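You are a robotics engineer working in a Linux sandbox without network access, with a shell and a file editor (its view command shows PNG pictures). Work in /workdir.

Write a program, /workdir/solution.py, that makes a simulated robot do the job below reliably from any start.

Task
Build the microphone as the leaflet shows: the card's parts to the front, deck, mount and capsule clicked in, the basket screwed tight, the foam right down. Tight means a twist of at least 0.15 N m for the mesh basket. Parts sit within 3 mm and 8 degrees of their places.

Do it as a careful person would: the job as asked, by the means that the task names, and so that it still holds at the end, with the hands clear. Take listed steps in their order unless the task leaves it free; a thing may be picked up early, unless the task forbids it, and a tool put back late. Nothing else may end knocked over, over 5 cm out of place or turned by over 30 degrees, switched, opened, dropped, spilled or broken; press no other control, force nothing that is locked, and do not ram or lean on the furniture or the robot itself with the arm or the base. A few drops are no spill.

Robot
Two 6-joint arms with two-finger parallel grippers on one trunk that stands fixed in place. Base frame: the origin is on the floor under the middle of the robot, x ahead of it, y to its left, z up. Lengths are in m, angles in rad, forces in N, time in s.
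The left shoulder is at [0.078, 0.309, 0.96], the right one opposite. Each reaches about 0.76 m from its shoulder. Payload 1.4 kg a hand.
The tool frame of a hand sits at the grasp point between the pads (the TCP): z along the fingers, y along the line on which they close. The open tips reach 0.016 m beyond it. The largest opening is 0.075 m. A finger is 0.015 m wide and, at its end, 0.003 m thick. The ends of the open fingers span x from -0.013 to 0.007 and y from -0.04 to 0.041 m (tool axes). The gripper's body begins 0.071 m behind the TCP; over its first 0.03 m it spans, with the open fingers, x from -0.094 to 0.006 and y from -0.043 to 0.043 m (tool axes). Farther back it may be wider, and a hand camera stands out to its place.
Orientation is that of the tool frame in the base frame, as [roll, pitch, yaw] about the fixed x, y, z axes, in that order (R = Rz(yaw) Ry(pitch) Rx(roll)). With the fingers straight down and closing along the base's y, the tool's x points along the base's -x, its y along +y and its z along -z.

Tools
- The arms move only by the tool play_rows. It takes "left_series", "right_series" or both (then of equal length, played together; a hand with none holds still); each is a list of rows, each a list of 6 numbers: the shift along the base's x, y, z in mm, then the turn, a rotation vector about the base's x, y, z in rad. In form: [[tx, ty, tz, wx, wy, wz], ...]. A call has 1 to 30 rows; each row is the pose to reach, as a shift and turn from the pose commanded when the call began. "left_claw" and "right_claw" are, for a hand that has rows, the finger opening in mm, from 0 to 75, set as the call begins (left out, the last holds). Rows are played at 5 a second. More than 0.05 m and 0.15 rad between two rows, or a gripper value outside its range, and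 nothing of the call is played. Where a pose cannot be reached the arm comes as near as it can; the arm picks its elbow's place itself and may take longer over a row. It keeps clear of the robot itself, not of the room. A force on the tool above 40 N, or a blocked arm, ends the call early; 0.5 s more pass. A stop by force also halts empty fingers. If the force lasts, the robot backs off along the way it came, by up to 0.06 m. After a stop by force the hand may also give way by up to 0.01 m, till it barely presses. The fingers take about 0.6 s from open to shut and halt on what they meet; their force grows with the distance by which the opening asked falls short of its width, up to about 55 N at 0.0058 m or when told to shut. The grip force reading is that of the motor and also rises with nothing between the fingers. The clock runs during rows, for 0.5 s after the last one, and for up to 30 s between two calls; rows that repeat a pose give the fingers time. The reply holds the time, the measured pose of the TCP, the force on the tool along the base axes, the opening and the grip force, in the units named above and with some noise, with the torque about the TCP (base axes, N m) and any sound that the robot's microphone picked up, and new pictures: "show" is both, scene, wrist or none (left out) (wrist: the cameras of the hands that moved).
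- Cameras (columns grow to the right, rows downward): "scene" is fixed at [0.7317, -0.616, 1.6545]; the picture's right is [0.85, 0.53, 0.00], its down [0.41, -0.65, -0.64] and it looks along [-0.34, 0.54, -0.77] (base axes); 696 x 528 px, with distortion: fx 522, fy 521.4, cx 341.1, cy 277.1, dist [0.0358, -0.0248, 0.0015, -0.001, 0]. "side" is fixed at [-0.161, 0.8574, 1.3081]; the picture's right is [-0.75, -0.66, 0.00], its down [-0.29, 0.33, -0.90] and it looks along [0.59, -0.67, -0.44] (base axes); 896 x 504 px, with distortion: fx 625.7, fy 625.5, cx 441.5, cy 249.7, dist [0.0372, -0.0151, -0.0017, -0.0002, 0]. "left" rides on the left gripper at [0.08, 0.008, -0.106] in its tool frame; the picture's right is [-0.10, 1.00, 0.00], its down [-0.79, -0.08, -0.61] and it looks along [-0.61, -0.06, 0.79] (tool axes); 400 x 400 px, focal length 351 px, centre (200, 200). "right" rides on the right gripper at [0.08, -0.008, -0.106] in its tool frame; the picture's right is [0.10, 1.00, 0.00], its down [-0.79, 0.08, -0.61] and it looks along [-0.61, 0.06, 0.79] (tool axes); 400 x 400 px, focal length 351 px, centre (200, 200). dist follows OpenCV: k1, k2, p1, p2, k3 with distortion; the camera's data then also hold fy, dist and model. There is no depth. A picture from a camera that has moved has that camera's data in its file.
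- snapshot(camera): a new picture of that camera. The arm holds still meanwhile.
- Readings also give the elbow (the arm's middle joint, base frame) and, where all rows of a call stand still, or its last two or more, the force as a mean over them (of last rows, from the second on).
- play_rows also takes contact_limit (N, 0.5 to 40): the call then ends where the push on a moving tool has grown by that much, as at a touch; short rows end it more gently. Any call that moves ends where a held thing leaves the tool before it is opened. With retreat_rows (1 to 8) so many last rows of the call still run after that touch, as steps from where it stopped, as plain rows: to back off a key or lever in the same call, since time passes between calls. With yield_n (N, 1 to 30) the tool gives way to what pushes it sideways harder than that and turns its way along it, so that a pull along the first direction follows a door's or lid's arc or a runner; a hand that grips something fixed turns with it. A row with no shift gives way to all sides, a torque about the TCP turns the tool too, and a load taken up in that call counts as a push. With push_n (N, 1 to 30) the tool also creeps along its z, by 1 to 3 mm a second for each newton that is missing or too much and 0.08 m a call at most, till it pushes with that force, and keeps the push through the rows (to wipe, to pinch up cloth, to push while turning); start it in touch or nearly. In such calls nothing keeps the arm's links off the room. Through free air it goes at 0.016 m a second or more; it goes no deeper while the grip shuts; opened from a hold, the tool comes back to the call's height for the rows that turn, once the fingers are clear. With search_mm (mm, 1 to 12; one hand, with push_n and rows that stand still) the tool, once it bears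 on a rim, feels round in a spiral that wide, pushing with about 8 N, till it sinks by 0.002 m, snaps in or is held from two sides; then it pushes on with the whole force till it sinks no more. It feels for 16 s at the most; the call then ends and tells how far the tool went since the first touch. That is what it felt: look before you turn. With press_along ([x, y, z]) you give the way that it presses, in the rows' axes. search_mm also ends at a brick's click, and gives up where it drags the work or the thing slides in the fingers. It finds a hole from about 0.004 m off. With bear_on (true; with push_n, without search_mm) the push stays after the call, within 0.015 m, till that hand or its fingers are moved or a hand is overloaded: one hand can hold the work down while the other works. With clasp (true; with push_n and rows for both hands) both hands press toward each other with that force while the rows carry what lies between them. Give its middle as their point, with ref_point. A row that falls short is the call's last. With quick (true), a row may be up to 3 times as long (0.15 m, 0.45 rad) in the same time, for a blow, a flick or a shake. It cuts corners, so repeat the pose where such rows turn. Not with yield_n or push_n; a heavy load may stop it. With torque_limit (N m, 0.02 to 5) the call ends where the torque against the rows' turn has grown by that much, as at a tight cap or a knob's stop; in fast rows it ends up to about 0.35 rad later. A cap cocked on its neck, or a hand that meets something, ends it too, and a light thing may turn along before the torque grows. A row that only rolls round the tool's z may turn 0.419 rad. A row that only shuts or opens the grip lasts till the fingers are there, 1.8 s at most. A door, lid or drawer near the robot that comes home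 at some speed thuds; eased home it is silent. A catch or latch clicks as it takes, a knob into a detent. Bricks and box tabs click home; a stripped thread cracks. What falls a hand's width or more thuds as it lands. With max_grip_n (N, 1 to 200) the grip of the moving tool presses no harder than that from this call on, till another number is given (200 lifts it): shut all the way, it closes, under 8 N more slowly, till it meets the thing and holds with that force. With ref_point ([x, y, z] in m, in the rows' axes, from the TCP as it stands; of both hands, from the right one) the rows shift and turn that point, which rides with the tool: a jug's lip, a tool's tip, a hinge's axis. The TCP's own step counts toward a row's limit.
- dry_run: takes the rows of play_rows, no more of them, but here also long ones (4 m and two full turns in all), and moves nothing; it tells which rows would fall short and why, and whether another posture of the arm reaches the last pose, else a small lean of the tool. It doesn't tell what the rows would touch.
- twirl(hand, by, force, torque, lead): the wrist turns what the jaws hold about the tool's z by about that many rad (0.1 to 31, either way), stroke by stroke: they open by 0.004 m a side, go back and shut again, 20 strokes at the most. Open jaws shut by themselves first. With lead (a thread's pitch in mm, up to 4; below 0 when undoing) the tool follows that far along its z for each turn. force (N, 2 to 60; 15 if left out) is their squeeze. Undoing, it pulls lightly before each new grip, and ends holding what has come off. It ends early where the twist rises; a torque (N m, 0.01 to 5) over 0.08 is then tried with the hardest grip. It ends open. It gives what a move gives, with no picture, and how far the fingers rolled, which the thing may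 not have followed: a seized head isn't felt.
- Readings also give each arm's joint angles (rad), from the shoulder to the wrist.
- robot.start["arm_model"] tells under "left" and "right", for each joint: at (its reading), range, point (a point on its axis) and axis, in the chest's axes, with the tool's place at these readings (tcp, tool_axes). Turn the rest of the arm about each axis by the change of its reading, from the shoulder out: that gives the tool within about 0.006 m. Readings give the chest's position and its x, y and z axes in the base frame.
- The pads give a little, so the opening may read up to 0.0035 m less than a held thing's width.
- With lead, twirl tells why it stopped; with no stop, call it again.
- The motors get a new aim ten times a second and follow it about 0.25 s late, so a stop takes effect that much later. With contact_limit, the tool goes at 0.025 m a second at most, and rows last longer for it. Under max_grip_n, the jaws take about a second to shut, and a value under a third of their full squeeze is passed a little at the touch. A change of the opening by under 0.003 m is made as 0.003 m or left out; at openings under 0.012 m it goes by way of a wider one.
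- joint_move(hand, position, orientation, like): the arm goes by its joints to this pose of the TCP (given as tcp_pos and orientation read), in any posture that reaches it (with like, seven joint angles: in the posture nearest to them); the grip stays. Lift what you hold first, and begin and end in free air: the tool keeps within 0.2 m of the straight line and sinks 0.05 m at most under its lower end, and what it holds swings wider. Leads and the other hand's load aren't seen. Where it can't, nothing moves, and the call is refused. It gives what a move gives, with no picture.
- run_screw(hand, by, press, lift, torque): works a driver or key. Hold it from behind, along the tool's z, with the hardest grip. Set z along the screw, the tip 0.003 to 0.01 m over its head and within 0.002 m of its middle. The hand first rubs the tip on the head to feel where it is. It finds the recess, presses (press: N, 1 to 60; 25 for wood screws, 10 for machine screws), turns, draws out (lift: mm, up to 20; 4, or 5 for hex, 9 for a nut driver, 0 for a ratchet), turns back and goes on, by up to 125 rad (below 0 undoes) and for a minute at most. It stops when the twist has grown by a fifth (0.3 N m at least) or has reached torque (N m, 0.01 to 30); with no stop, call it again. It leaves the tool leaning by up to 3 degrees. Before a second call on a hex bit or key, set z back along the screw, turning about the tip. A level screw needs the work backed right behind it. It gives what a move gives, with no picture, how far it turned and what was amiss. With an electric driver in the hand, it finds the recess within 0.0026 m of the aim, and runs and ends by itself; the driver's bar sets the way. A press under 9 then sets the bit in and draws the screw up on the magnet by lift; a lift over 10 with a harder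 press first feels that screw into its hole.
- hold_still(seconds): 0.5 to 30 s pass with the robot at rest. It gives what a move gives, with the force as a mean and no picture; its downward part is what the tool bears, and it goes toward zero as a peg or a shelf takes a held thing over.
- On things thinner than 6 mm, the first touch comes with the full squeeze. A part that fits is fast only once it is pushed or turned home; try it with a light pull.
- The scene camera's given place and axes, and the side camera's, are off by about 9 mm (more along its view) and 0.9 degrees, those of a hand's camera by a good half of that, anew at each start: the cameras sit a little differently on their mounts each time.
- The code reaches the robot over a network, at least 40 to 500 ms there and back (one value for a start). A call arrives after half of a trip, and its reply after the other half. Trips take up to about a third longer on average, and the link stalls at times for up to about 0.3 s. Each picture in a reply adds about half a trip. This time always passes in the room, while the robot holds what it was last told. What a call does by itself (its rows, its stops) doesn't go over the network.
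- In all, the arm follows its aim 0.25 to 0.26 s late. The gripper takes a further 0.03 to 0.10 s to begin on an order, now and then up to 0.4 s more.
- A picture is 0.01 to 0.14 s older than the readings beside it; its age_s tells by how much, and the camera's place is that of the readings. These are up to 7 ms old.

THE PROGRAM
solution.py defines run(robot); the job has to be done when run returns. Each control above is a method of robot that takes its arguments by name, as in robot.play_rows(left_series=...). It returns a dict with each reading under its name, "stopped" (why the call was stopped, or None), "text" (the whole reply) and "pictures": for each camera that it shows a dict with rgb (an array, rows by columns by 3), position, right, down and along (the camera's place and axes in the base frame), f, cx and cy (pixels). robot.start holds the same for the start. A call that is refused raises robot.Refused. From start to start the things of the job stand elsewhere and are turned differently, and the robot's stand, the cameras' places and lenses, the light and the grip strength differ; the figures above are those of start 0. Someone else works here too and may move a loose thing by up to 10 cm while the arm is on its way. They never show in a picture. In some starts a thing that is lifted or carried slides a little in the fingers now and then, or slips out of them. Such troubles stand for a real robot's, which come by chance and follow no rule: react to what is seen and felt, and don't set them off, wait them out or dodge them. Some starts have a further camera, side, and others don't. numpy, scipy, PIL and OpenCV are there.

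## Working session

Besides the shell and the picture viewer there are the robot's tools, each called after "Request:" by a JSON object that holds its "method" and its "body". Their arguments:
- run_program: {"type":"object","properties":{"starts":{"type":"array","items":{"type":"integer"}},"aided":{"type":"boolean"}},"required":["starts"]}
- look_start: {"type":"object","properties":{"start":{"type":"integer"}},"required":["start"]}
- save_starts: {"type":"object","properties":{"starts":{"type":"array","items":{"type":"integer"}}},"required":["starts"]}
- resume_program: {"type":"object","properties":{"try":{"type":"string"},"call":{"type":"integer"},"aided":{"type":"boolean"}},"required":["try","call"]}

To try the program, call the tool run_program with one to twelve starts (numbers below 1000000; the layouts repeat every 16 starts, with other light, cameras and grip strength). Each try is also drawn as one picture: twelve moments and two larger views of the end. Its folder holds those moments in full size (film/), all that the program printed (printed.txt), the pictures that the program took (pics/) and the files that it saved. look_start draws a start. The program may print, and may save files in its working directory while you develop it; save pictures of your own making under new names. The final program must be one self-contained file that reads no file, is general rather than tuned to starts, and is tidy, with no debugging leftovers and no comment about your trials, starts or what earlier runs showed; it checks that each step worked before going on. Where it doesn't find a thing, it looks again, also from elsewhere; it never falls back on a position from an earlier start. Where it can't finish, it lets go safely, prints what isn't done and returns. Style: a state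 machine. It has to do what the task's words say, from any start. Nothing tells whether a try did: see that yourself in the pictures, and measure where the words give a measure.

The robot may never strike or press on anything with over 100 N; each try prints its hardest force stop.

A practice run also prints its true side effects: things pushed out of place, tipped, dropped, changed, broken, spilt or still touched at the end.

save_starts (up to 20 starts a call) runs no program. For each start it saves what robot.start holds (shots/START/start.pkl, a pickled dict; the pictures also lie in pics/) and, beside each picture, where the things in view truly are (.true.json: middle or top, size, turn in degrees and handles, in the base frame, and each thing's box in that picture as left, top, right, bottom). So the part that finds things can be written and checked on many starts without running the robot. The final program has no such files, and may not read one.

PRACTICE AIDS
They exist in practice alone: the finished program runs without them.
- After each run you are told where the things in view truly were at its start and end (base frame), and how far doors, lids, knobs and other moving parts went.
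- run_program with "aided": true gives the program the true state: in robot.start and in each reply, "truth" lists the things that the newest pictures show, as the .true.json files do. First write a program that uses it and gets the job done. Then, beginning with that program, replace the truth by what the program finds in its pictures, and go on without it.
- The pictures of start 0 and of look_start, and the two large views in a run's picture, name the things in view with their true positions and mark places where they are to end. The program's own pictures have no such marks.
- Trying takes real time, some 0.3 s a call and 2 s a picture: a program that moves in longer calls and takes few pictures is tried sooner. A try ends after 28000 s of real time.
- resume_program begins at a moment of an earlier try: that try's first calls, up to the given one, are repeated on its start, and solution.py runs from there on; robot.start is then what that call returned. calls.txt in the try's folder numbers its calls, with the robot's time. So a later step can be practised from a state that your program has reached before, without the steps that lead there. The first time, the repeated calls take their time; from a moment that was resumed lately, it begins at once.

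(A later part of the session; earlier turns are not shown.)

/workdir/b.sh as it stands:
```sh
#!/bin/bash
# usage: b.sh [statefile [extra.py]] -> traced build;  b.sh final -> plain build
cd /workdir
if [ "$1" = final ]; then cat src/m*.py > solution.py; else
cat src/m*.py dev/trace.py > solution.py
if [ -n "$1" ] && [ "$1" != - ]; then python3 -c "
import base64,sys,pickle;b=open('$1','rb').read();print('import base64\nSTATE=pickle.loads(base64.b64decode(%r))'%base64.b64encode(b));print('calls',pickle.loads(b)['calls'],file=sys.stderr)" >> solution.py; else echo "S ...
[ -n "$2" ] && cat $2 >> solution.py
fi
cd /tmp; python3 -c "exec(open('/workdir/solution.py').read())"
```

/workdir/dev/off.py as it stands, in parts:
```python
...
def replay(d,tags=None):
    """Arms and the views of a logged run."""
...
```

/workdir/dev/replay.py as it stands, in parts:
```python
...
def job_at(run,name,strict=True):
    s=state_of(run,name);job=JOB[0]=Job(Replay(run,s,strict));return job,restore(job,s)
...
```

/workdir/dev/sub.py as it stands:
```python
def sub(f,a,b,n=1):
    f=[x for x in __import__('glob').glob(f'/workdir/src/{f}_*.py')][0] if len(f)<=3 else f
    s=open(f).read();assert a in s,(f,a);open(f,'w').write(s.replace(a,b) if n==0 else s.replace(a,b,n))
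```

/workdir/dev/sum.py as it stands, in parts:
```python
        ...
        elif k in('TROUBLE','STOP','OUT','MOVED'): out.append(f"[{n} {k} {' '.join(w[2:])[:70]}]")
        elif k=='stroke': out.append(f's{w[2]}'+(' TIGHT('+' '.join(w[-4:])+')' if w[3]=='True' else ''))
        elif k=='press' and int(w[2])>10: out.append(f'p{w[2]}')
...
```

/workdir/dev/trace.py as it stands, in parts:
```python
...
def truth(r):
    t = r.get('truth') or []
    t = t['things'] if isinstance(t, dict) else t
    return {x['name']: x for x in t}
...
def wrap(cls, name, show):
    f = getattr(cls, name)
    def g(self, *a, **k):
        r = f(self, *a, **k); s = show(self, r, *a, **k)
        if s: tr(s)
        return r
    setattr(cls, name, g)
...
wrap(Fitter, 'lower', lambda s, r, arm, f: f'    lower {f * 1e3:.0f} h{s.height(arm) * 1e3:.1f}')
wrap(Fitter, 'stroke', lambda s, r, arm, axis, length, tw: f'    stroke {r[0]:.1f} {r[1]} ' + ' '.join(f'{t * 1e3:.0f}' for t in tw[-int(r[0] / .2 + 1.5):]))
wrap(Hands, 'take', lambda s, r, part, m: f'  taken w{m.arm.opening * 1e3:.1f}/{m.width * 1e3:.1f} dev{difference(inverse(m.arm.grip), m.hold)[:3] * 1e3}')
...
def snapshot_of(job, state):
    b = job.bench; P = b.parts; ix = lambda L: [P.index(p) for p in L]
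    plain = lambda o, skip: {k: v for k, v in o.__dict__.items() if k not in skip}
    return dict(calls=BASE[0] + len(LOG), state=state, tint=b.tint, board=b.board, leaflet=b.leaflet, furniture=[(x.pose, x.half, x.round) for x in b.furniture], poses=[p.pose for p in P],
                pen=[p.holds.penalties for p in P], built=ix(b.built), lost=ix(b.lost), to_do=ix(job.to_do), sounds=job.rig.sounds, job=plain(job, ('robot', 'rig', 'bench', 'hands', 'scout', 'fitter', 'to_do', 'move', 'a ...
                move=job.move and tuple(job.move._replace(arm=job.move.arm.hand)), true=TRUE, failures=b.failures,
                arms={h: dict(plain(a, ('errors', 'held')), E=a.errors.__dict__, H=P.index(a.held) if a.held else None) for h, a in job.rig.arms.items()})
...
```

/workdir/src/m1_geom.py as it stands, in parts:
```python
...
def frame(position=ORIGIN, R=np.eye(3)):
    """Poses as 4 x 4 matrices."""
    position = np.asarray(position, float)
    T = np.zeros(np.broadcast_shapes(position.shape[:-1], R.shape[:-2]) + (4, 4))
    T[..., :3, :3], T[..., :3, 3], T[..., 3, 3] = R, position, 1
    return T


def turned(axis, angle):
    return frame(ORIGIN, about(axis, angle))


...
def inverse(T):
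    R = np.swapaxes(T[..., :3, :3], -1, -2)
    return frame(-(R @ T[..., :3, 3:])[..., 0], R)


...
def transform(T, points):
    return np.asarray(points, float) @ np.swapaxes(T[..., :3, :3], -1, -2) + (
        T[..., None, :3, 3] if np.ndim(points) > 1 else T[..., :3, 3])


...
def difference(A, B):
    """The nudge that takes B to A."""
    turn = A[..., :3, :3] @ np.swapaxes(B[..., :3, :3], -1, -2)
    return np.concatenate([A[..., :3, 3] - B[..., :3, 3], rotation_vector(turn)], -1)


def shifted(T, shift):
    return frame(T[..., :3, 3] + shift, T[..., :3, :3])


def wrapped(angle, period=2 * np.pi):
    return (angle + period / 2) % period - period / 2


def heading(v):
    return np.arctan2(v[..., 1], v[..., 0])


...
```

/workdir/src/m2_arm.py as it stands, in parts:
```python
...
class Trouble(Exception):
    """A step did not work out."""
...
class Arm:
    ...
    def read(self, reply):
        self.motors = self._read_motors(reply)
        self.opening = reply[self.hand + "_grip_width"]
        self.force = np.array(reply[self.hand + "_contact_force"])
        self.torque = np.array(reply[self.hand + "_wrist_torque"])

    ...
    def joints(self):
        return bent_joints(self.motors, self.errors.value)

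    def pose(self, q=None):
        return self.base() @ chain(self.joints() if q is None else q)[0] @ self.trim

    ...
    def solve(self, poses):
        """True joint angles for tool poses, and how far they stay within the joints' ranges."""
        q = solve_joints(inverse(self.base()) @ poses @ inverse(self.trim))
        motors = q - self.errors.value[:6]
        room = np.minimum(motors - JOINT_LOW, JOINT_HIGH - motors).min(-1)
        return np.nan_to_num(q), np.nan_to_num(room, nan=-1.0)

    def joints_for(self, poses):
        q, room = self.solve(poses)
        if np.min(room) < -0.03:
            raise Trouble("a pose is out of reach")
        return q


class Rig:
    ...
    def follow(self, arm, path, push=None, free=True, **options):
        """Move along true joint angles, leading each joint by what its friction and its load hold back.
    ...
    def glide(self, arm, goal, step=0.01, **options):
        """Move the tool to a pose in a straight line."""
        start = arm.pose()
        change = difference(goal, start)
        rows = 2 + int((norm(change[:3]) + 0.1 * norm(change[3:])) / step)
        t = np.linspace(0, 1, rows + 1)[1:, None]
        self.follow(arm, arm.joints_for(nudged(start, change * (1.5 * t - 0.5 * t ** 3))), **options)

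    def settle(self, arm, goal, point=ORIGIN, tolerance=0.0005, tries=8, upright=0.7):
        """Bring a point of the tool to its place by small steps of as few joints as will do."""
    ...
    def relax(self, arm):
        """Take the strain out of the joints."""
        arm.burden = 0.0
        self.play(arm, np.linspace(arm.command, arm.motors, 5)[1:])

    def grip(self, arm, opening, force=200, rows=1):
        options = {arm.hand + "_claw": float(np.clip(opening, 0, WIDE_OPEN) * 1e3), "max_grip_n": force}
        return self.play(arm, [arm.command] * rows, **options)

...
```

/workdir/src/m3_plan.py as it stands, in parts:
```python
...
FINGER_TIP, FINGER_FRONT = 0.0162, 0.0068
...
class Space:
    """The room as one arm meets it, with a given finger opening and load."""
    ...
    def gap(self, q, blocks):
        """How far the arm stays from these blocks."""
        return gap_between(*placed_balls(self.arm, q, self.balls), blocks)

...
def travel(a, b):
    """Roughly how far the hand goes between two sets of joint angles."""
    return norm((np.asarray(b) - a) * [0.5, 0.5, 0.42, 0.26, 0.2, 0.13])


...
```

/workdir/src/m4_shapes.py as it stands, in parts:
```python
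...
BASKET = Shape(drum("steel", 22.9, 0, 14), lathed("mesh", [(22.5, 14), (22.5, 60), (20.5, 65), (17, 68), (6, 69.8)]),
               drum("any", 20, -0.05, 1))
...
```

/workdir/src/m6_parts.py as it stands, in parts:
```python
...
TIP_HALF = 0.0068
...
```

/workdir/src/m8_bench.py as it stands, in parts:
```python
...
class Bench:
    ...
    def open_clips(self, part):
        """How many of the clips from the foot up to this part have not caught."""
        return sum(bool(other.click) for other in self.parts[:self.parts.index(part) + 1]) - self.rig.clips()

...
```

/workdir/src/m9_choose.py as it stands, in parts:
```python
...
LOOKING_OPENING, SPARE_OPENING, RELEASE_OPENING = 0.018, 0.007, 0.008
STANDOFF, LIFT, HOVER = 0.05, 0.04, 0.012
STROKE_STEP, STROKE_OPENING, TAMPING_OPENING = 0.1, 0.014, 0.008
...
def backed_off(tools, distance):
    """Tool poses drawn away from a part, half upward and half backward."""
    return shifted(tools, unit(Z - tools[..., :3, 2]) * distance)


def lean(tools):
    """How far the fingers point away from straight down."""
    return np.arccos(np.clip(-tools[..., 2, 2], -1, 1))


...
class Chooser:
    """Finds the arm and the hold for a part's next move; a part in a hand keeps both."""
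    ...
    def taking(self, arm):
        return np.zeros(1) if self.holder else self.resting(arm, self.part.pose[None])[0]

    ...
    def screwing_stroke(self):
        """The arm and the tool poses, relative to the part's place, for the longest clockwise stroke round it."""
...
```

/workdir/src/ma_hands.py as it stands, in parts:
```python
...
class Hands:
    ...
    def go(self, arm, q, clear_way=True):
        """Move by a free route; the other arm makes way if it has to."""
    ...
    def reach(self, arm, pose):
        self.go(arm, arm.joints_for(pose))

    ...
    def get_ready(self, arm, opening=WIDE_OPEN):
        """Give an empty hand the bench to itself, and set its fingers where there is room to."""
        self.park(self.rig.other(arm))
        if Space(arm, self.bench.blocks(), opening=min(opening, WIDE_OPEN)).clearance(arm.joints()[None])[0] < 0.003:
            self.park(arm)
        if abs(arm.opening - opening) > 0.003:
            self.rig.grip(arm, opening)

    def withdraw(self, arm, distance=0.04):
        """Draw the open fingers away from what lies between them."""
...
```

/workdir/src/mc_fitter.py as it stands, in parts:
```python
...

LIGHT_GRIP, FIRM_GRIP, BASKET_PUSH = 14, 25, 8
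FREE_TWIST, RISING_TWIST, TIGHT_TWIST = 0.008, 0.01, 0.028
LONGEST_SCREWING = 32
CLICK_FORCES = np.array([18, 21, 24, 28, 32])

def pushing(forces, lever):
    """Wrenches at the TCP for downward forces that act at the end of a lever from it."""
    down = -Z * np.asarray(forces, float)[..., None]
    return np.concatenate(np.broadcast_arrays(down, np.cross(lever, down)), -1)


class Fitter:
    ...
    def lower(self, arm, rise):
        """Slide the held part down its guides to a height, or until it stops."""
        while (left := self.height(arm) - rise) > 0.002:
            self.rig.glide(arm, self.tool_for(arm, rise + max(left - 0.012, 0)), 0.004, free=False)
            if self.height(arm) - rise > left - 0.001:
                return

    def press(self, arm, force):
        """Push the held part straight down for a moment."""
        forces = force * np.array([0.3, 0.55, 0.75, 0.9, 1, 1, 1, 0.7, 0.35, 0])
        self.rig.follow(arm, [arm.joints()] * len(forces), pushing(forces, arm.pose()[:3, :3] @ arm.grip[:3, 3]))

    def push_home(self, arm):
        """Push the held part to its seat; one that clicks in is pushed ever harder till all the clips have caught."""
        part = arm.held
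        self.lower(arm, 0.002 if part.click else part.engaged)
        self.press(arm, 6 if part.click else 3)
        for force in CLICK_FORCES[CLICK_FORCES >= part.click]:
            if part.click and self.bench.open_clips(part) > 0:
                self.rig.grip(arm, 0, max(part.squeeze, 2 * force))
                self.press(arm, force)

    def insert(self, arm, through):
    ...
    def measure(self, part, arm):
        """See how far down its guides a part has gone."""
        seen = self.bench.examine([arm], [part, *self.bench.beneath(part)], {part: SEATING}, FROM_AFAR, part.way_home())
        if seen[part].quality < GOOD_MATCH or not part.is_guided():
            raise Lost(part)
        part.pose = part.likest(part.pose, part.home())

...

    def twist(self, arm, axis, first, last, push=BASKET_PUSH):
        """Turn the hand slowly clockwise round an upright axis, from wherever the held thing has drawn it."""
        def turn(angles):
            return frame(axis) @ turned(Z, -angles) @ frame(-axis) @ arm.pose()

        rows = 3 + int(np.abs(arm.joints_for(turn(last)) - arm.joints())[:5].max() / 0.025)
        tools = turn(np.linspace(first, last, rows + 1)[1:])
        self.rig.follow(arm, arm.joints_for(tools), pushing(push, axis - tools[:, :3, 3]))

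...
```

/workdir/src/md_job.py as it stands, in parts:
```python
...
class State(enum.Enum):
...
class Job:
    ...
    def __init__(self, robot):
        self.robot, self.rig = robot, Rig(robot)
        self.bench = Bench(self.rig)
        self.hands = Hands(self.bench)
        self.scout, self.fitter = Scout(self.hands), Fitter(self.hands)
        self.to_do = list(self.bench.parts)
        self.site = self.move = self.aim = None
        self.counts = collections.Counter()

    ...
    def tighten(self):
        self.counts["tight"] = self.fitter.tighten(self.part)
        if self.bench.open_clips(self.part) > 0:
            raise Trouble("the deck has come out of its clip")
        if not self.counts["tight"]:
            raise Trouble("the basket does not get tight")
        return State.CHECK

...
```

```bash
cd /workdir; cat dev/sub.py; python3 - <<'E'
s=open('src/mc_fitter.py').read()
i=s.index("    def twist(self")
s=s[:i].rstrip()+'''


# ----------------------------------------------------------------------------- screwing the basket down

FREE_TWIST, RISING_TWIST, TIGHT_TWIST = 0.008, 0.01, 0.028
FREE_TURN, LONGEST_TURN, MOST_STROKES = 17.8, 32, 45


class Screwer:
    """Turns the basket stroke by stroke. The soft joints fall short of a turn in proportion to the twist."""

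    def __init__(self, fitter, basket):
        self.fitter, self.hands, self.bench, self.rig = fitter, fitter.hands, fitter.bench, fitter.rig
        self.basket, self.width = basket, basket.holds.widths[0]
        self.turned, self.shortfalls = 0.0, [FREE_TWIST] * 3

    def excess(self):
        """How much more the last step fell short than one on the free thread."""
        return self.shortfalls[-1] - min(np.median(self.shortfalls), 2 * FREE_TWIST)

    def is_near_seat(self):
        return self.turned > FREE_TURN or self.excess() > RISING_TWIST

    def twist(self, arm, first, last, push):
        """Turn the hand slowly clockwise round the basket's axis, from wherever the basket has drawn it."""
        def turn(angles):
            return frame(axis) @ turned(Z, -angles) @ frame(-axis) @ arm.pose()

        axis = self.basket.pose[:3, 3]
        rows = 3 + int(np.abs(arm.joints_for(turn(last)) - arm.joints())[:5].max() / 0.025)
        tools = turn(np.linspace(first, last, rows + 1)[1:])
        self.rig.follow(arm, arm.joints_for(tools), pushing(push, axis - tools[:, :3, 3]))

    def stroke(self, arm, length):
        """Grip the basket, turn it by up to so much and let go. Returns whether it has become tight.

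        A deck that jumps out of its clip turns along; it is turned back, and mostly catches again as the fingers open.
        """
        careful, clips, behind, tight = self.is_near_seat(), self.rig.clips(), 0.0, False
        step, squeeze, push = (0.04, 25, 12) if careful else (2 * STROKE_STEP, 14, 8)
        self.rig.grip(arm, 0, squeeze)
        if abs(arm.opening - self.width) > 0.005:
            raise Trouble("the fingers missed the basket")
        for _ in range(int(length / step + 0.01)):
            before = arm.pose()
            self.twist(arm, behind, behind + step, push)
            went = difference(before, arm.pose())[5]
            if self.rig.clips() < clips:
                self.twist(arm, 0, step / 2 - went - FREE_TWIST, push)
                break
            self.turned, behind = self.turned + went, behind + step - went
            self.shortfalls.append(behind)
            tight = careful and self.excess() >= TIGHT_TWIST
            if tight or careful != self.is_near_seat():
                break
        self.rig.relax(arm)
        self.rig.grip(arm, self.width + STROKE_OPENING, rows=3)
        return tight

    def refasten(self, arm, tool):
        """Press the deck back into its clip, with the fingers reaching down past the basket to its ring."""
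        deck = self.basket.base
        low = shifted(tool, Z * (deck.pose[2, 3] + 0.008 - transform(tool, [TIP_HALF, 0, FINGER_TIP])[2]))
        self.rig.glide(arm, low, 0.005)
        self.rig.settle(arm, low, Z * 0.01, 0.0007)
        arm.grip = inverse(arm.pose()) @ deck.pose
        self.fitter.click(arm, deck, self.basket)
        self.rig.relax(arm)
        self.rig.grip(arm, self.width + STROKE_OPENING, rows=3)
        self.rig.glide(arm, tool, 0.005)
        if self.bench.open_clips(self.basket) > 0:
            raise Trouble("the deck does not go back into its clip")

    def swing(self, arm, tools, goal):
        """Move the open hand along a stroke to the pose with that number."""
        path = arm.joints_for(tools)
        here = travel(arm.joints(), path).argmin()
        self.rig.follow(arm, path[np.linspace(here, goal, abs(here - goal) + 1).round().astype(int)])

    def tighten(self):
        """Screw the basket down until the twist shows it to be tight."""
        basket = self.basket
        arm, holds = Chooser(self.bench, basket).screwing_stroke()
        if arm is None:
            raise Trouble("no hand can turn the basket")
        middle, tight = len(holds) // 2, False
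        self.hands.get_ready(arm, self.width + LOOKING_OPENING)
        self.hands.reach(arm, backed_off(shifted(holds[middle], basket.pose[:3, 3]), STANDOFF))
        self.fitter.measure(basket, arm)
        tools = shifted(holds, basket.pose[:3, 3])
        self.rig.glide(arm, tools[middle])
        for _ in range(MOST_STROKES):
            if self.bench.open_clips(basket) > 0:
                self.swing(arm, tools, middle)
                self.refasten(arm, tools[middle])
            if tight or self.turned > LONGEST_TURN:
                break
            self.swing(arm, tools, 0)
            self.rig.settle(arm, tools[0], tolerance=0.0007, tries=3)
            tight = self.stroke(arm, (len(tools) - 1) * STROKE_STEP)
        self.swing(arm, tools, middle)
        self.hands.withdraw(arm)
        if not tight:
            self.turned = 0.0
            raise Trouble("the basket does not get tight")
'''
s=s.replace('''LIGHT_GRIP, FIRM_GRIP, BASKET_PUSH = 14, 25, 8
FREE_TWIST, RISING_TWIST, TIGHT_TWIST = 0.008, 0.01, 0.028
LONGEST_SCREWING = 32
''','')
s=s.replace('''    def push_home(self, arm):
        """Push the held part to its seat; one that clicks in is pushed ever harder till all the clips have caught."""
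        part = arm.held
        self.lower(arm, 0.002 if part.click else part.engaged)
        self.press(arm, 6 if part.click else 3)
        for force in CLICK_FORCES[CLICK_FORCES >= part.click]:
            if part.click and self.bench.open_clips(part) > 0:
                self.rig.grip(arm, 0, max(part.squeeze, 2 * force))
                self.press(arm, force)
''','''    def click(self, arm, part, topmost):
        """Grip a part and push it ever harder, till all the clips up to the topmost part have caught."""
        for force in CLICK_FORCES[CLICK_FORCES >= part.click]:
            if self.bench.open_clips(topmost) > 0:
                self.rig.grip(arm, 0, max(part.squeeze, 2 * force))
                self.press(arm, force)

    def push_home(self, arm):
        """Push the held part to its seat."""
        part = arm.held
        self.lower(arm, 0.002 if part.click else part.engaged)
        self.press(arm, 6 if part.click else 3)
        if part.click:
            self.click(arm, part, part)
''')
open('src/mc_fitter.py','w').write(s)
exec(open('dev/sub.py').read())
sub('md','''        self.counts["tight"] = self.fitter.tighten(self.part)
        if self.bench.open_clips(self.part) > 0:
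            raise Trouble("the deck has come out of its clip")
        if not self.counts["tight"]:
            raise Trouble("the basket does not get tight")
        return State.CHECK''','''        self.screwer.tighten()
        self.counts["tight"] = 1
        return State.CHECK''')
sub('md','''        self.to_do = list(self.bench.parts)
''','''        self.screwer = Screwer(self.fitter, next(part for part in self.bench.parts if part.shape is BASKET))
        self.to_do = list(self.bench.parts)
''')
t=open('dev/trace.py').read()
i=t.index("wrap(Fitter, 'stroke'"); j=t.index('\n',i)
t=t[:i]+'''SEEN = [3]
def _stroked(s, r, arm, length):
    tw = s.shortfalls[SEEN[0]:]; SEEN[0] = len(s.shortfalls); T = truth(s.rig.reply); d = T.get('capsule deck')
    return f'    stroke {s.turned:.1f} {r} ' + ' '.join(f'{t * 1e3:.0f}' for t in tw) + (f" deck{wrapped(d['yaw'] - TRUE['microphone foot']['yaw'], 180):.0f}" if d else '')
wrap(Screwer, 'stroke', _stroked)'''+t[j:]
t=t.replace("'scout', 'fitter', 'to_do'","'scout', 'fitter', 'screwer', 'to_do'")
open('dev/trace.py','w').write(t)
t=open('dev/sum.py').read()
t=t.replace("""out.append(f's{w[2]}'+(' TIGHT('+' '.join(w[-4:])+')' if w[3]=='True' else ''))""","""out.append(f'TIGHT({w[2]}: '+' '.join(w[-6:])+')' if w[3]=='True' else 's')""")
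open('dev/sum.py','w').write(t)
E
./b.sh; grep -n "Lost\|def " src/mb_scout.py | head -40; cat dev/replay.py | head -50
```

```text
def sub(f,a,b,n=1):
    f=[x for x in __import__('glob').glob(f'/workdir/src/{f}_*.py')][0] if len(f)<=3 else f
    s=open(f).read();assert a in s,(f,a);open(f,'w').write(s.replace(a,b) if n==0 else s.replace(a,b,n))
10:def in_open_view(cameras, points):
18:def patch(low, high, step=0.03):
27:    def __init__(self, hands):
30:    def view_from(self, arm, q):
34:    def free_arms(self):
41:    def overview(self):
52:    def cover(self, points, count, distances=(0.27, 0.42)):
71:    def nests(self, part):
76:    def survey(self):
104:    def locate(self, part):
118:    def face(self, part):
125:    def tell_ends(self, part):
143:                    raise Lost(part)
"""usage: replay.py RUN [STATEFILE]: feeds a logged run's replies to the current code (as long as its calls are the same)."""
import glob,pickle,sys,os
for _f in sorted(glob.glob('/workdir/src/m*.py')): exec(compile(open(_f).read(),_f,'exec'))
os.makedirs('/tmp/rp',exist_ok=True);os.chdir('/tmp/rp')
exec(compile(open('/workdir/dev/trace.py').read(),'trace','exec'))
class Diverged(BaseException): pass
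class Replay:
    class Refused(Exception): pass
    def __init__(s,run,state=None,strict=True):
        s.d=pickle.load(open(f'/workdir/runs/{run}/log.pkl','rb'));s.n=0 if state is None else state['calls']-s.d['base'];s.strict=strict
        s.start=s.d['log'][s.n-1]['reply'] if s.n else s.d['start']
    def __getattr__(s,name):
        def f(**k):
            if s.n>=len(s.d['log']): raise Diverged('end')
            l=s.d['log'][s.n];s.n+=1
            if l['name']!=name or set(k)!=set(l['args']) or s.strict and any(np.shape(k[x])!=np.shape(l['args'][x]) for x in k): raise Diverged(s.n+s.d['base'])
            return l['reply']
        return f
def state_of(run,name): return pickle.load(open(glob.glob(f'/workdir/runs/{run}/c{name}*.state')[0],'rb'))
def job_at(run,name,strict=True):
    s=state_of(run,name);job=JOB[0]=Job(Replay(run,s,strict));return job,restore(job,s)
def play(job,state):
    try: job.run(state)
    except Diverged as e: print('diverged',e)
if __name__=='__main__' and len(sys.argv)>1 and sys.argv[0].endswith('replay.py'):
    if len(sys.argv)>2: play(*job_at(sys.argv[1],sys.argv[2]))
    else: JOB[0]=Job(Replay(sys.argv[1]));play(JOB[0],State.SURVEY)
    print(open('/tmp/rp/trace.txt').read())
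```

```bash
cd /workdir; cat src/m3* src/mb*; cat dev/t14.py
```

```text
# ----------------------------------------------------------------------------- keeping clear

TABLE, MAT = 0.76, 0.769
FINGER_TIP, FINGER_FRONT = 0.0162, 0.0068
FINGER_LEVELS = np.array([16.2, 12, 7.5, 2.5, -3, -9, -16, -24, -33, -42, -50, -66]) / 1e3


class Block:
    """A box, or a cylinder about its z axis, that is in the way."""

    def __init__(self, pose, half, round_=False):
        self.pose, self.half, self.round = pose, np.asarray(half, float), round_

    def moved(self, pose):
        return Block(pose @ self.pose, self.half, self.round)

    def top(self):
        return self.pose[2, 3] + np.abs(self.pose[2, :3]) @ self.half

    def skin(self):
        """Points on the block's edges and sides."""
        if self.round:
            angle = np.linspace(0, 2 * np.pi, 6 + int(self.half[0] / 0.003), endpoint=False)
            ring = np.c_[np.cos(angle), np.sin(angle)]
        else:
            ring = np.array(list(itertools.product((-1, 0, 1), repeat=2)))
        levels = np.linspace(-1, 1, 2 + int(self.half[2] / 0.015))
        return transform(self.pose, np.array([(*point, z) for point in ring for z in levels]) * self.half)

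    def distance(self, points):
        local = np.abs((points - self.pose[:3, 3]) @ self.pose[:3, :3])
        if self.round:
            beyond = np.stack([norm(local[..., :2]), local[..., 2]], -1) - self.half[1:]
        else:
            beyond = local - self.half
        return norm(np.maximum(beyond, 0)) + np.minimum(beyond.max(-1), 0)


def box_between(low, high, pose=np.eye(4)):
    low, high = np.array(low), np.array(high)
    return Block(pose @ frame((low + high) / 2), (high - low) / 2)


ROBOT_STAND = [box_between((-0.15, -0.45, 0), (0.13, 0.45, 0.91)), Block(frame((0, 0, 1)), (0.06, 0.06, 1), True)]
TABLE_TOP = box_between((0.2, -1, 0), (1.2, 1, TABLE))


def finger_back(z):
    return np.interp(z, [-0.05, -0.044, -0.035, -0.02, 0, FINGER_TIP], [-0.093, -0.073, -0.056, -0.039, -0.02, -0.007])


def finger_thickness(z):
    return np.interp(z, [-0.064, -0.0097, FINGER_TIP], [0.0295, 0.007, 0.0025])


def finger_balls(opening):
    """Points on the edges and faces of both fingers, as balls of no size in the tool frame."""
    balls = []
    for z, side in itertools.product(FINGER_LEVELS, (-1, 1)):
        for y, step in ((opening / 2, 0.016), (opening / 2 + finger_thickness(z), 0.026)):
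            count = 2 + int((FINGER_FRONT - finger_back(z)) / step + 0.2)
            balls += [(x, side * y, z, 0) for x in np.linspace(finger_back(z), FINGER_FRONT, count)]
    return np.array(balls)


def hand_balls(arm):
    """Balls that cover the gripper's body and its camera, in the tool frame."""
    camera = transform(arm.mount, [0, 0, -0.011])
    balls = [(x, y, -0.075, 0.017) for x in np.linspace(-0.083, -0.005, 5) for y in (-0.03, -0.01, 0.01, 0.03)]
    balls += [(-0.044, 0, z, 0.042) for z in (-0.115, -0.15)] + [(*camera, 0.028)]
    balls += [(*point, 0.015) for point in np.linspace([-0.005, 0, -0.125], camera, 5)[:-1]]
    return np.array(balls)


def placed_balls(arm, q, balls):
    """Centres and radii of the given tool-frame balls, followed by those that cover the arm's links."""
    tool, places, _ = chain(q)
    links = [places[..., a, None, :] + (places[..., b, None, :] - places[..., a, None, :]) * t[:, None]
             for a, b, t in ((1, 2, np.linspace(0.3, 1, 4)), (2, 3, np.linspace(0.2, 1, 5)), (3, 4, np.ones(1)))]
    centres = np.concatenate([transform(tool, balls[:, :3]), *links], -2)
    return transform(arm.base(), centres), np.r_[balls[:, 3], [0.05] * 7, [0.043] * 3]


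def gap_between(centres, radii, blocks):
    """The least distance between balls and blocks, up to 5 cm."""
    gap = np.full(centres.shape[:-2], 0.05)
    for group in (radii == 0, radii > 0):
        points = centres[..., group, :]
        middle = points.mean(-2)
        reach = norm(points - middle[..., None, :]).max(-1) + radii[group].max()
        for block in blocks:
            near = block.distance(middle) - reach < gap
            gap[near] = np.minimum(gap[near], (block.distance(points[near]) - radii[group]).min(-1))
    return gap


class Space:
    """The room as one arm meets it, with a given finger opening and load."""

    def __init__(self, arm, blocks, other=None, opening=None, load=None):
        self.arm, self.blocks = arm, blocks
        self.balls = np.vstack([finger_balls(arm.opening if opening is None else opening), hand_balls(arm)]
                               + ([] if load is None else [load]))
        self.other = other

    def gap(self, q, blocks):
        """How far the arm stays from these blocks."""
        return gap_between(*placed_balls(self.arm, q, self.balls), blocks)

    def clearance(self, q):
        """How far the arm stays from everything, the robot itself included."""
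        q = np.asarray(q)
        if q.ndim > 1 and len(q) > 1000:
            return np.concatenate([self.clearance(part) for part in np.array_split(q, 1 + len(q) // 1000)])
        centres, radii = placed_balls(self.arm, q, self.balls)
        gap = gap_between(centres, radii, self.blocks)
        outer = centres[..., :-10, :]
        for block in ROBOT_STAND:
            gap = np.minimum(gap, (block.distance(outer) - radii[:-10]).min(-1))
        own = norm(outer[..., ::4, None, :] - centres[..., None, -10:-3, :]) - radii[:-10:4, None] - radii[-10:-3]
        gap = np.minimum(gap, own.min((-1, -2)) + 0.01)
        if self.other is not None:
            coarse = (radii > 0) | (np.arange(len(radii)) % 4 == 0)
            a, b = centres[..., coarse, :], self.other[0]
            apart = np.sqrt(np.maximum((a * a).sum(-1)[..., None] + (b * b).sum(-1) - 2 * a @ b.T, 0))
            gap = np.minimum(gap, (apart - radii[coarse, None] - self.other[1]).min((-1, -2)) - 0.012)
        return gap

    def is_free(self, a, b, margin):
        """Whether the straight joint path keeps the margin, which may be less close to its ends."""
        t = np.linspace(0, 1, 3 + int(travel(a, b) / 0.014))
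        gaps = self.clearance(a + (b - a) * t[:, None])
        along = t * travel(a, b)
        needed = np.minimum(margin, np.minimum(gaps[0] + 0.2 * along, gaps[-1] + 0.2 * along[::-1]) - 0.002)
        return bool(np.all(gaps >= needed))

    def exits(self, q):
        """Joint angles with the hand raised or drawn back from where it is at q."""
        pose = self.arm.pose(q)
        ways = unit([Z, -pose[:3, 2], Z - pose[:3, 2], Z - X, Z + 1.5 * Y, Z - 1.5 * Y])
        exits, room = self.arm.solve(shifted(pose, np.vstack([ways * distance for distance in (0.03, 0.07, 0.13)])))
        exits = exits[room > 0.02]
        return exits[self.clearance(exits) > min(self.clearance(q[None])[0] - 0.002, 0.012)]

    def route(self, start, goal, margin=0.025):
        """Corners of a free joint path from start to goal, or None."""
        if self.is_free(start, goal, margin):
            return [start, goal]
        spread = RANDOM.uniform(0.08, 0.45, (400, 1))
        vias = start + (goal - start) * RANDOM.uniform(0, 1, (400, 1)) + RANDOM.normal(size=(400, 6)) * spread
        vias += np.array([0, -0.35, 0, 0.1, 0, 0]) * RANDOM.uniform(0, 5, (400, 1)) * spread
        vias = np.clip(vias, JOINT_LOW + 0.08, JOINT_HIGH - 0.08)
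        vias = vias[self.clearance(vias) > margin + 0.003]
        vias = vias[np.argsort(travel(start, vias) + travel(vias, goal))]
        nodes = np.vstack([start, goal, self.exits(start), self.exits(goal), vias[:15], vias[15::12]])
        lengths = travel(nodes[:, None], nodes[None]) + 0.04
        tried = set()
        while len(tried) < 400:
            before = dijkstra(lengths, indices=0, return_predecessors=True)[1]
            if before[1] < 0:
                break
            path = [1]
            while path[-1]:
                path.append(before[path[-1]])
            for a, b in zip(path[1:], path):
                if (a, b) not in tried and not self.is_free(nodes[a], nodes[b], margin):
                    lengths[a, b] = lengths[b, a] = np.inf
                tried.add((a, b))
                if np.isinf(lengths[a, b]):
                    break
            else:
                return list(nodes[path[::-1]])
        return self.route(start, goal, margin / 2) if margin > 0.015 else None


def travel(a, b):
    """Roughly how far the hand goes between two sets of joint angles."""
    return norm((np.asarray(b) - a) * [0.5, 0.5, 0.42, 0.26, 0.2, 0.13])


def sampled(corners, step):
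    """A joint path cut into rows, slower at both ends."""
    lengths = np.r_[0, np.cumsum([travel(a, b) for a, b in zip(corners, corners[1:])])]
    t = np.linspace(0, 1, 3 + int(1.3 * lengths[-1] / step))[1:]
    along = (0.4 * t + 0.6 * t * t * (3 - 2 * t)) * lengths[-1]
    return np.stack([np.interp(along, lengths, column) for column in np.transpose(corners)], -1)


def camera_poses(arm, target, distances, pixel, count=1500):
    """Reachable joint angles at which the hand's camera has the target at that pixel, and the lines of sight."""
    azimuth = heading(target - SHOULDER[arm.hand]) + RANDOM.uniform(-1.2, 1.2, count)
    axes = tool_axes(azimuth, RANDOM.uniform(-0.5, 1.6, count), RANDOM.uniform(-1.5, 1.5, count))
    seat = arm.camera_seat()
    ray = seat[:3, :3] @ unit([*((np.array(pixel) - 200) / 351), 1])
    spot = seat[:3, 3] + ray * RANDOM.uniform(*distances, (count, 1))
    q, room = arm.solve(frame(target - (axes @ spot[..., None])[..., 0], axes))
    return q[room > 0.05], (axes @ ray)[room > 0.05]


# ----------------------------------------------------------------------------- looking round

WORKPLACE = np.array([0.45, -0.06, MAT])
SEARCHED = np.array([[-0.16, -0.42, 0], [0.13, 0.42, 0]])
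SEARCH_ORDER = ("foam", "tube", "foot", "card", "basket", "deck", "capsule", "mount")


def in_open_view(cameras, points):
    """Which points each camera pose shows beside and between its fingers, and how far off they are."""
    local = transform(inverse(cameras), points)
    u, v = np.moveaxis(local[..., :2] / np.maximum(local[..., 2:], 1e-3) * 351 + 200, -1, 0)
    inside = (local[..., 2] > 0) & (np.abs(u - 200) < 180) & (v > 20)
    return inside & ((v < 150) | ((np.abs(u - 200) < 70) & (v < 290))), norm(local)


def patch(low, high, step=0.03):
    """Points at the height of the parts, between two corners on the ground."""
    x, y = grid(*(np.linspace(a, b, 2 + int((b - a) / step)) for a, b in zip(low[:2], high[:2])))
    return np.c_[x, y, 0 * x + MAT + 0.02]


class Scout:
    """Searches the bench with the hands' cameras."""

    def __init__(self, hands):
        self.hands, self.bench, self.rig = hands, hands.bench, hands.rig

    def view_from(self, arm, q):
        self.hands.go(arm, q)
        return self.bench.views(arm)[0]

    def free_arms(self):
        """The arms that hold nothing, one after the other, each with wide fingers and the bench to itself."""
        for arm in self.rig.arms.values():
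            if not arm.held:
                self.hands.get_ready(arm)
                yield arm

    def overview(self):
        """One view from high up for each hand."""
        views = []
        for arm in self.free_arms():
            side = np.sign(SHOULDER[arm.hand][1])
            q, sight = camera_poses(arm, WORKPLACE - Y * side * 0.06, (0.42, 0.5), (200, 110), 6000)
            roll = np.abs((arm.pose(q) @ arm.camera_seat())[:, 2, 0])
            cost = roll - 3 * sight @ unit([0.3, -side, -1.1]) + 10 * (self.bench.space(arm).clearance(q) < 0.03)
            views += self.view_from(arm, q[cost.argmin()])
        return views

    def cover(self, points, count, distances=(0.27, 0.42)):
        """So many views for each free hand, which between them show these points."""
        views, seen = [], np.zeros(len(points))
        for arm in self.free_arms():
            own = np.where((points[:, 1] - points[:, 1].mean()) * np.sign(SHOULDER[arm.hand][1]) > -0.05, 1, 0.3)
            targets = points[RANDOM.choice(len(points), 24, p=own / own.sum())]
            q = np.vstack([camera_poses(arm, target, distances, (200, 95), 300)[0] for target in targets])
            q = q[self.bench.space(arm).clearance(q) > 0.03]
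            cameras = arm.pose(q) @ arm.camera_seat()
            shown, far = in_open_view(cameras, points)
            steep = cameras[:, 2, 3:] - points[:, 2] > 0.55 * far
            worth = shown * steep * np.minimum(1, np.mean(distances) / far) ** 4 * own
            for _ in range(count if len(q) else 0):
                best = (24 * worth @ 0.3 ** seen / len(points) - travel(arm.joints(), q)).argmax()
                views += self.view_from(arm, q[best])
                seen += worth[best]
                worth[travel(q[best], q) < 0.08] *= 0.3
        return views

    def nests(self, part):
        """The places off the ground where a part can be."""
        nests = [self.bench.board @ nest for nest in part.nests]
        return np.array(nests + list(part.way_home() if part.base in self.bench.built and part in self.bench.lost else ()))

    def survey(self):
        """Calibrate the arms, and find the furniture and the parts. Returns the parts that remain doubtful."""
        bench = self.bench
        views = self.overview()
        views += self.cover(transform(find_board(views), patch((-0.13, -0.39), (0.13, 0.39)) - Z * MAT), 5)
        fit, agreement = bench.calibrate(views)
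        if agreement < 0.4:
            for arm in self.rig.arms.values():
                arm.errors = Unknown(ARM_ERROR_SPREAD, ARM_ERROR_MEAN)
            raise Trouble("the mat does not show clearly")
        fit.learn(*(arm.errors for arm in self.rig.arms.values()))
        finder = bench.finder(views, bench.parts)
        leaflet = finder.find_leaflet(bench.board)
        if leaflet.agreement > GOOD_MATCH:
            bench.leaflet = leaflet.pose
            finder.accept(LEAFLET, leaflet.pose)
        corners, doubtful = transform(bench.board, SEARCHED)[:, :2], []
        for part in sorted(bench.parts, key=lambda part: SEARCH_ORDER.index(part.name)):
            sighting = finder.find(part, *corners, self.nests(part))
            part.pose = sighting.pose
            if sighting.is_sure():
                finder.accept(part.shape, part.pose)
            else:
                doubtful.append(part)
        tall = UNSEEN_ROOM[2:] if bench.leaflet is None else [block.moved(bench.leaflet) for block in LEAFLET_HULL]
        bench.furniture = [TABLE_TOP, *(block.moved(bench.board) for block in BOARD_HULL), *finder.devices(bench.board), *tall]
        return doubtful

    def locate(self, part):
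        """Search for a part round its last known place, then all over the bench, then round the best guess."""
        bench, place = self.bench, part.middle()
        wanted, sought = (bench.built, bench.microphone()) if part is bench.foot else ([part], part)
        for reach, count in ((0.14, 2), (None, 4), (0.05, 2)):
            low, high = transform(bench.board, SEARCHED * 1.1) if reach is None else (place - reach, place + reach)
            views = bench.steady(self.cover(patch(low, high), count, (0.27, 0.42) if reach is None else (0.2, 0.36)))
            sighting = bench.finder(views, wanted).find(sought, low[:2], high[:2], self.nests(part))
            place = transform(sighting.pose, sought.shape.centre)
            if sighting.is_sure():
                bench.place(part, sighting.pose)
                return
        raise Trouble(f"the {part.name} is nowhere to be seen")

    def face(self, part):
        """Bring the nearer hand's camera to see a part of the microphone from its front or back. Returns that arm."""
        arm = min(self.rig.arms.values(), key=lambda arm: norm(SHOULDER[arm.hand] - part.middle()))
        self.hands.get_ready(arm)
        other = self.rig.other(arm)
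        return self.hands.watch(other, transform(part.home(), part.shape.centre), [other.pose()], self.bench.foot.pose[:3, 0])

    def tell_ends(self, part):
        """Look at both ends of a lying part, to see which one has the mark."""
        blocks, scores = self.bench.blocks([part]), np.zeros(len(part.mark.turns))
        for end in part.pose @ part.mark.turns:
            target, options = transform(end, part.mark.points.mean(0)), []
            for arm in self.rig.arms.values():
                q, sight = camera_poses(arm, target, (0.14, 0.3), (200, 130), 4000)
                eyes = (arm.pose(q) @ arm.camera_seat())[:, :3, 3]
                lines = target + (eyes - target) * np.linspace(0.03, 0.6, 30)[:, None, None]
                open_ = np.min([block.distance(lines).min(0) for block in blocks], 0) > 0.001
                worth = -(sight @ end[:3, 2]) / norm(eyes - target) * open_ * (Space(arm, blocks).clearance(q) > 0.025)
                options += [(worth.max(), arm, q[worth.argmax()])] if len(q) else []
            worth, arm, q = max(options, key=lambda option: option[0])
            if worth > 1:
                self.hands.get_ready(arm)
                finder = self.bench.finder(self.bench.steady(self.view_from(arm, q)), [part])
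                sighting = finder.refine(part.shape, part.pose, AT_REST, FROM_AFAR)
                if sighting.agreement < GOOD_MATCH:
                    raise Lost(part)
                scores += finder.evidence.darkness(part.mark, sighting.pose @ part.mark.turns)
                if np.ptp(scores) > 25:
                    break
        part.pose = part.pose @ part.mark.turns[scores.argmax()]
# planner check on the found poses
exec(open('dev/off.py').read())
class R: pass
def setup(k):
    c=cached(SURVEYS[k]);r=R();r.start=pickle.load(open(f'shots/{k}/start.pkl','rb'));rig=Rig(r);bench=Bench(rig);F=pickle.load(open(f'cache/found{k}.pkl','rb'));bench.board=c['board']
    for p in bench.parts: p.pose=F[p.name]
    bench.furniture=[TABLE_TOP,*(b.moved(bench.board) for b in BOARD_HULL),*(Block(*b) for b in F['dev']),*(b.moved(F['leaflet']) for b in LEAFLET_HULL)]
    return bench
def plan_all(k,stop=None):
    bench=setup(k);t=time.time();foot=bench.foot;out=[f'{k:2d} foot']
    site=Chooser(bench,foot).building_site()
    for _ in range(3):
        plan=Chooser(bench,foot).toward(site)
        if not plan: break
        out.append(f'{plan.arm.hand[0]}{np.degrees(lean(plan.hold)):.0f}');foot.pose=plan.goal
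    out.append(str(np.r_[foot.pose[:2,3]*100,heading(foot.pose[:2,0])*57.3].round().astype(int)))
    for p in bench.parts[1:]:
        if p.name==stop: return bench,p
        plan=Chooser(bench,p).straight_home();ly='' if abs(p.pose[2,2])>.9 else '_'
        for _ in range(2):
          if not plan:
            via=Chooser(bench,p).by_way_of_the_mat()
            if via: out.append(f'[{via.arm.hand[0]}{np.degrees(lean(via.hold)):.0f}]');p.pose=via.goal;plan=Chooser(bench,p).straight_home()
        out.append(p.name[:4]+ly+' '+(f'{plan.arm.hand[0]}{np.degrees(lean(plan.hold)):.0f}{"" if plan.through else "*"}' if plan else '---'));p.pose=p.home();bench.built.append(p)
    print(' '.join(out),round(time.time()-t),flush=True)
if __name__=='__main__':
    for k in eval(sys.argv[1]): plan_all(k)
```

```bash
cd /workdir; python3 dev/sum.py 038_start8 | cut -c1-500; ls runs/038_start8/*.jpg | head -30; grep -n "def devices" -A32 src/m7*
```

```text
038_start8 163 
  33 foot: r0w37>mat r10w37>mat 
  74 card: r60w32>mat r70w32* =xy[7. 0.] z54 yaw0 tilt0 
  142 tube: [142 TROUBLE no hand has a way to move the tube] [145 TROUBLE no hand has a way to move the tube] [147 TROUBLE no hand has a way to move the tube] [149 TROUBLE no hand has a way to move the tube] [151 TROUBLE no hand has a way to move the tube] [153 TROUBLE no hand has a way to move the tube] [155 TROUBLE no hand has a way to move the tube] [157 TROUBLE no hand has a way to move the tube] [159 TROUBLE no hand has a way to move the tube] [161 TROUBLE no hand has a way to move the tube
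runs/038_start8/ex0036.jpg
runs/038_start8/ex0052.jpg
runs/038_start8/ex0056.jpg
runs/038_start8/ex0074.jpg
runs/038_start8/ex0077.jpg
runs/038_start8/ex0091.jpg
runs/038_start8/ex0097.jpg
runs/038_start8/ex0101.jpg
runs/038_start8/ex0114.jpg
runs/038_start8/ex0119.jpg
runs/038_start8/ex0128.jpg
runs/038_start8/ex0133.jpg
runs/038_start8/ex0142.jpg
251:    def devices(self, board):
252-        """Blocks that cover whatever stands behind the board, from where the bare table ends."""
253-        xs, ys = np.arange(0.114, 0.22, 0.003), np.arange(-0.47, 0.48, 0.02)
254-        y, x = grid(ys, xs)
255-        points = transform(board, np.c_[x, y, 0 * x + TABLE - MAT])
256-        bare, seen = np.zeros((2, len(x)))
257-        for view, eye, depth in zip(self.views, self.evidence.eyes, self.evidence.depth):
258-            local = transform(inverse(eye), points)
259-            pixels = view.project(local)[:, None]
260-            shown = view.shows(pixels)[:, 0] & (local[:, 2] > 0) & (read_pixels(depth.clip(max=9), pixels)[:, 0] > local[:, 2])
261-            weight = shown * (eye[0, 3] < points[:, 0]) / local[:, 2] ** 2
262-            bare += weight * view.likeness(np.full(len(x), MATERIALS.index("table")), pixels)[:, 0]
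263-            seen += weight
264-        taken = ((bare + 1) / (seen + 2) < 0.35).reshape(len(ys), len(xs))
265-        taken = taken & np.c_[taken[:, 2:], np.ones((len(ys), 2), bool)]
266-        taken[:, -1] = True
267-        known = (seen.reshape(taken.shape) > 0).mean(1) > 0.5
268-        blocks = []
269-        for low, high in itertools.pairwise((-1, -0.3, -0.15, 0, 0.15, 0.3, 1)):
270-            near = known & (ys > low - 0.08) & (ys < high + 0.08)
271-            front = np.percentile(xs[taken.argmax(1)][near], 25) if near.sum() > 2 else xs[0]
272-            blocks.append(box_between((front - 0.007, low - 0.01, -0.05), (0.6, high + 0.01, DEVICE_TOP - MAT), board))
273-        return blocks
274-
275-    def accept(self, shape, pose):
276-        self.things.append(fixed(pose, shape))
277-        self.evidence.add(self.things[-1])
```

```bash
cd /workdir; cat > /tmp/a.py <<'E'
exec(open('/workdir/dev/replay.py').read().split("if __name__")[0])
np.set_printoptions(precision=3)
job,st=job_at('038_start8','0142_choose',False);b=job.bench;p=job.part
print(p.pose, b.board[:3,3], TRUE['body tube'])
for x in b.furniture[4:10]: print(transform(x.pose,-x.half),transform(x.pose,x.half))
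for q in b.parts: print(q.name,q.middle())
c=Chooser(b,p)
for arm in c.arms:
    tools=p.pose@p.holds.poses;q,room=arm.solve(tools);ok=room>.08
    print(arm.hand,ok.sum())
    if ok.any():
        G=np.array([Space(arm,[],opening=.0528).gap(q[ok],[x]) for x in c.blocks]);best=np.argsort(-G.min(0))[:6]
        for k in best: print(round(np.degrees(lean(tools[ok][k]))),round(np.degrees(heading(tools[ok][k][:2,2]))),room[ok][k].round(2),G[:,k].min().round(4),G[:,k].argmin())
    print(np.isfinite(c.taking(arm)).sum())
E
python3 /tmp/a.py
```

```text
[[-0.227 -0.95   0.213  0.557]
 [ 0.973 -0.231  0.004 -0.087]
 [ 0.046  0.208  0.977  0.767]
 [ 0.     0.     0.     1.   ]] [ 0.453 -0.16   0.769] {'name': 'body tube', 'centre': [0.573, -0.081, 0.807], 'size': [0.046, 0.046, 0.08], 'yaw': -89.0, 'tilt': 13, 'foot_top_z': [0.763, 0.851]}
[ 0.587 -1.17   0.719] [ 1.051 -0.453  0.836]
[ 0.591 -0.47   0.719] [ 1.052 -0.303  0.836]
[ 0.592 -0.32   0.719] [ 1.053 -0.153  0.836]
[ 0.588 -0.17   0.719] [ 1.054 -0.003  0.836]
[ 0.59  -0.02   0.719] [1.055 0.147 0.836]
[0.594 0.13  0.719] [1.059 0.847 0.836]
foot [ 0.402 -0.147  0.833]
card [ 0.408 -0.148  0.856]
tube [ 0.566 -0.087  0.806]
deck [0.494 0.06  0.78 ]
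mount [0.409 0.06  0.784]
capsule [ 0.39  -0.315  0.774]
basket [ 0.497 -0.295  0.804]
foam [ 0.527 -0.52   0.792]
left 40
48 -20 0.63 -0.0014 7
38 -21 0.1 -0.0019 7
58 -19 0.9 -0.0076 2
58 15 0.1 -0.0099 13
68 -18 0.94 -0.0105 2
42 -56 0.29 -0.0105 7
0
right 50
28 18 0.69 -0.0001 7
28 -23 0.39 -0.0011 7
18 21 0.15 -0.0012 7
48 -20 0.76 -0.0014 7
38 -21 0.74 -0.0019 7
38 -21 0.73 -0.0023 7
0
```

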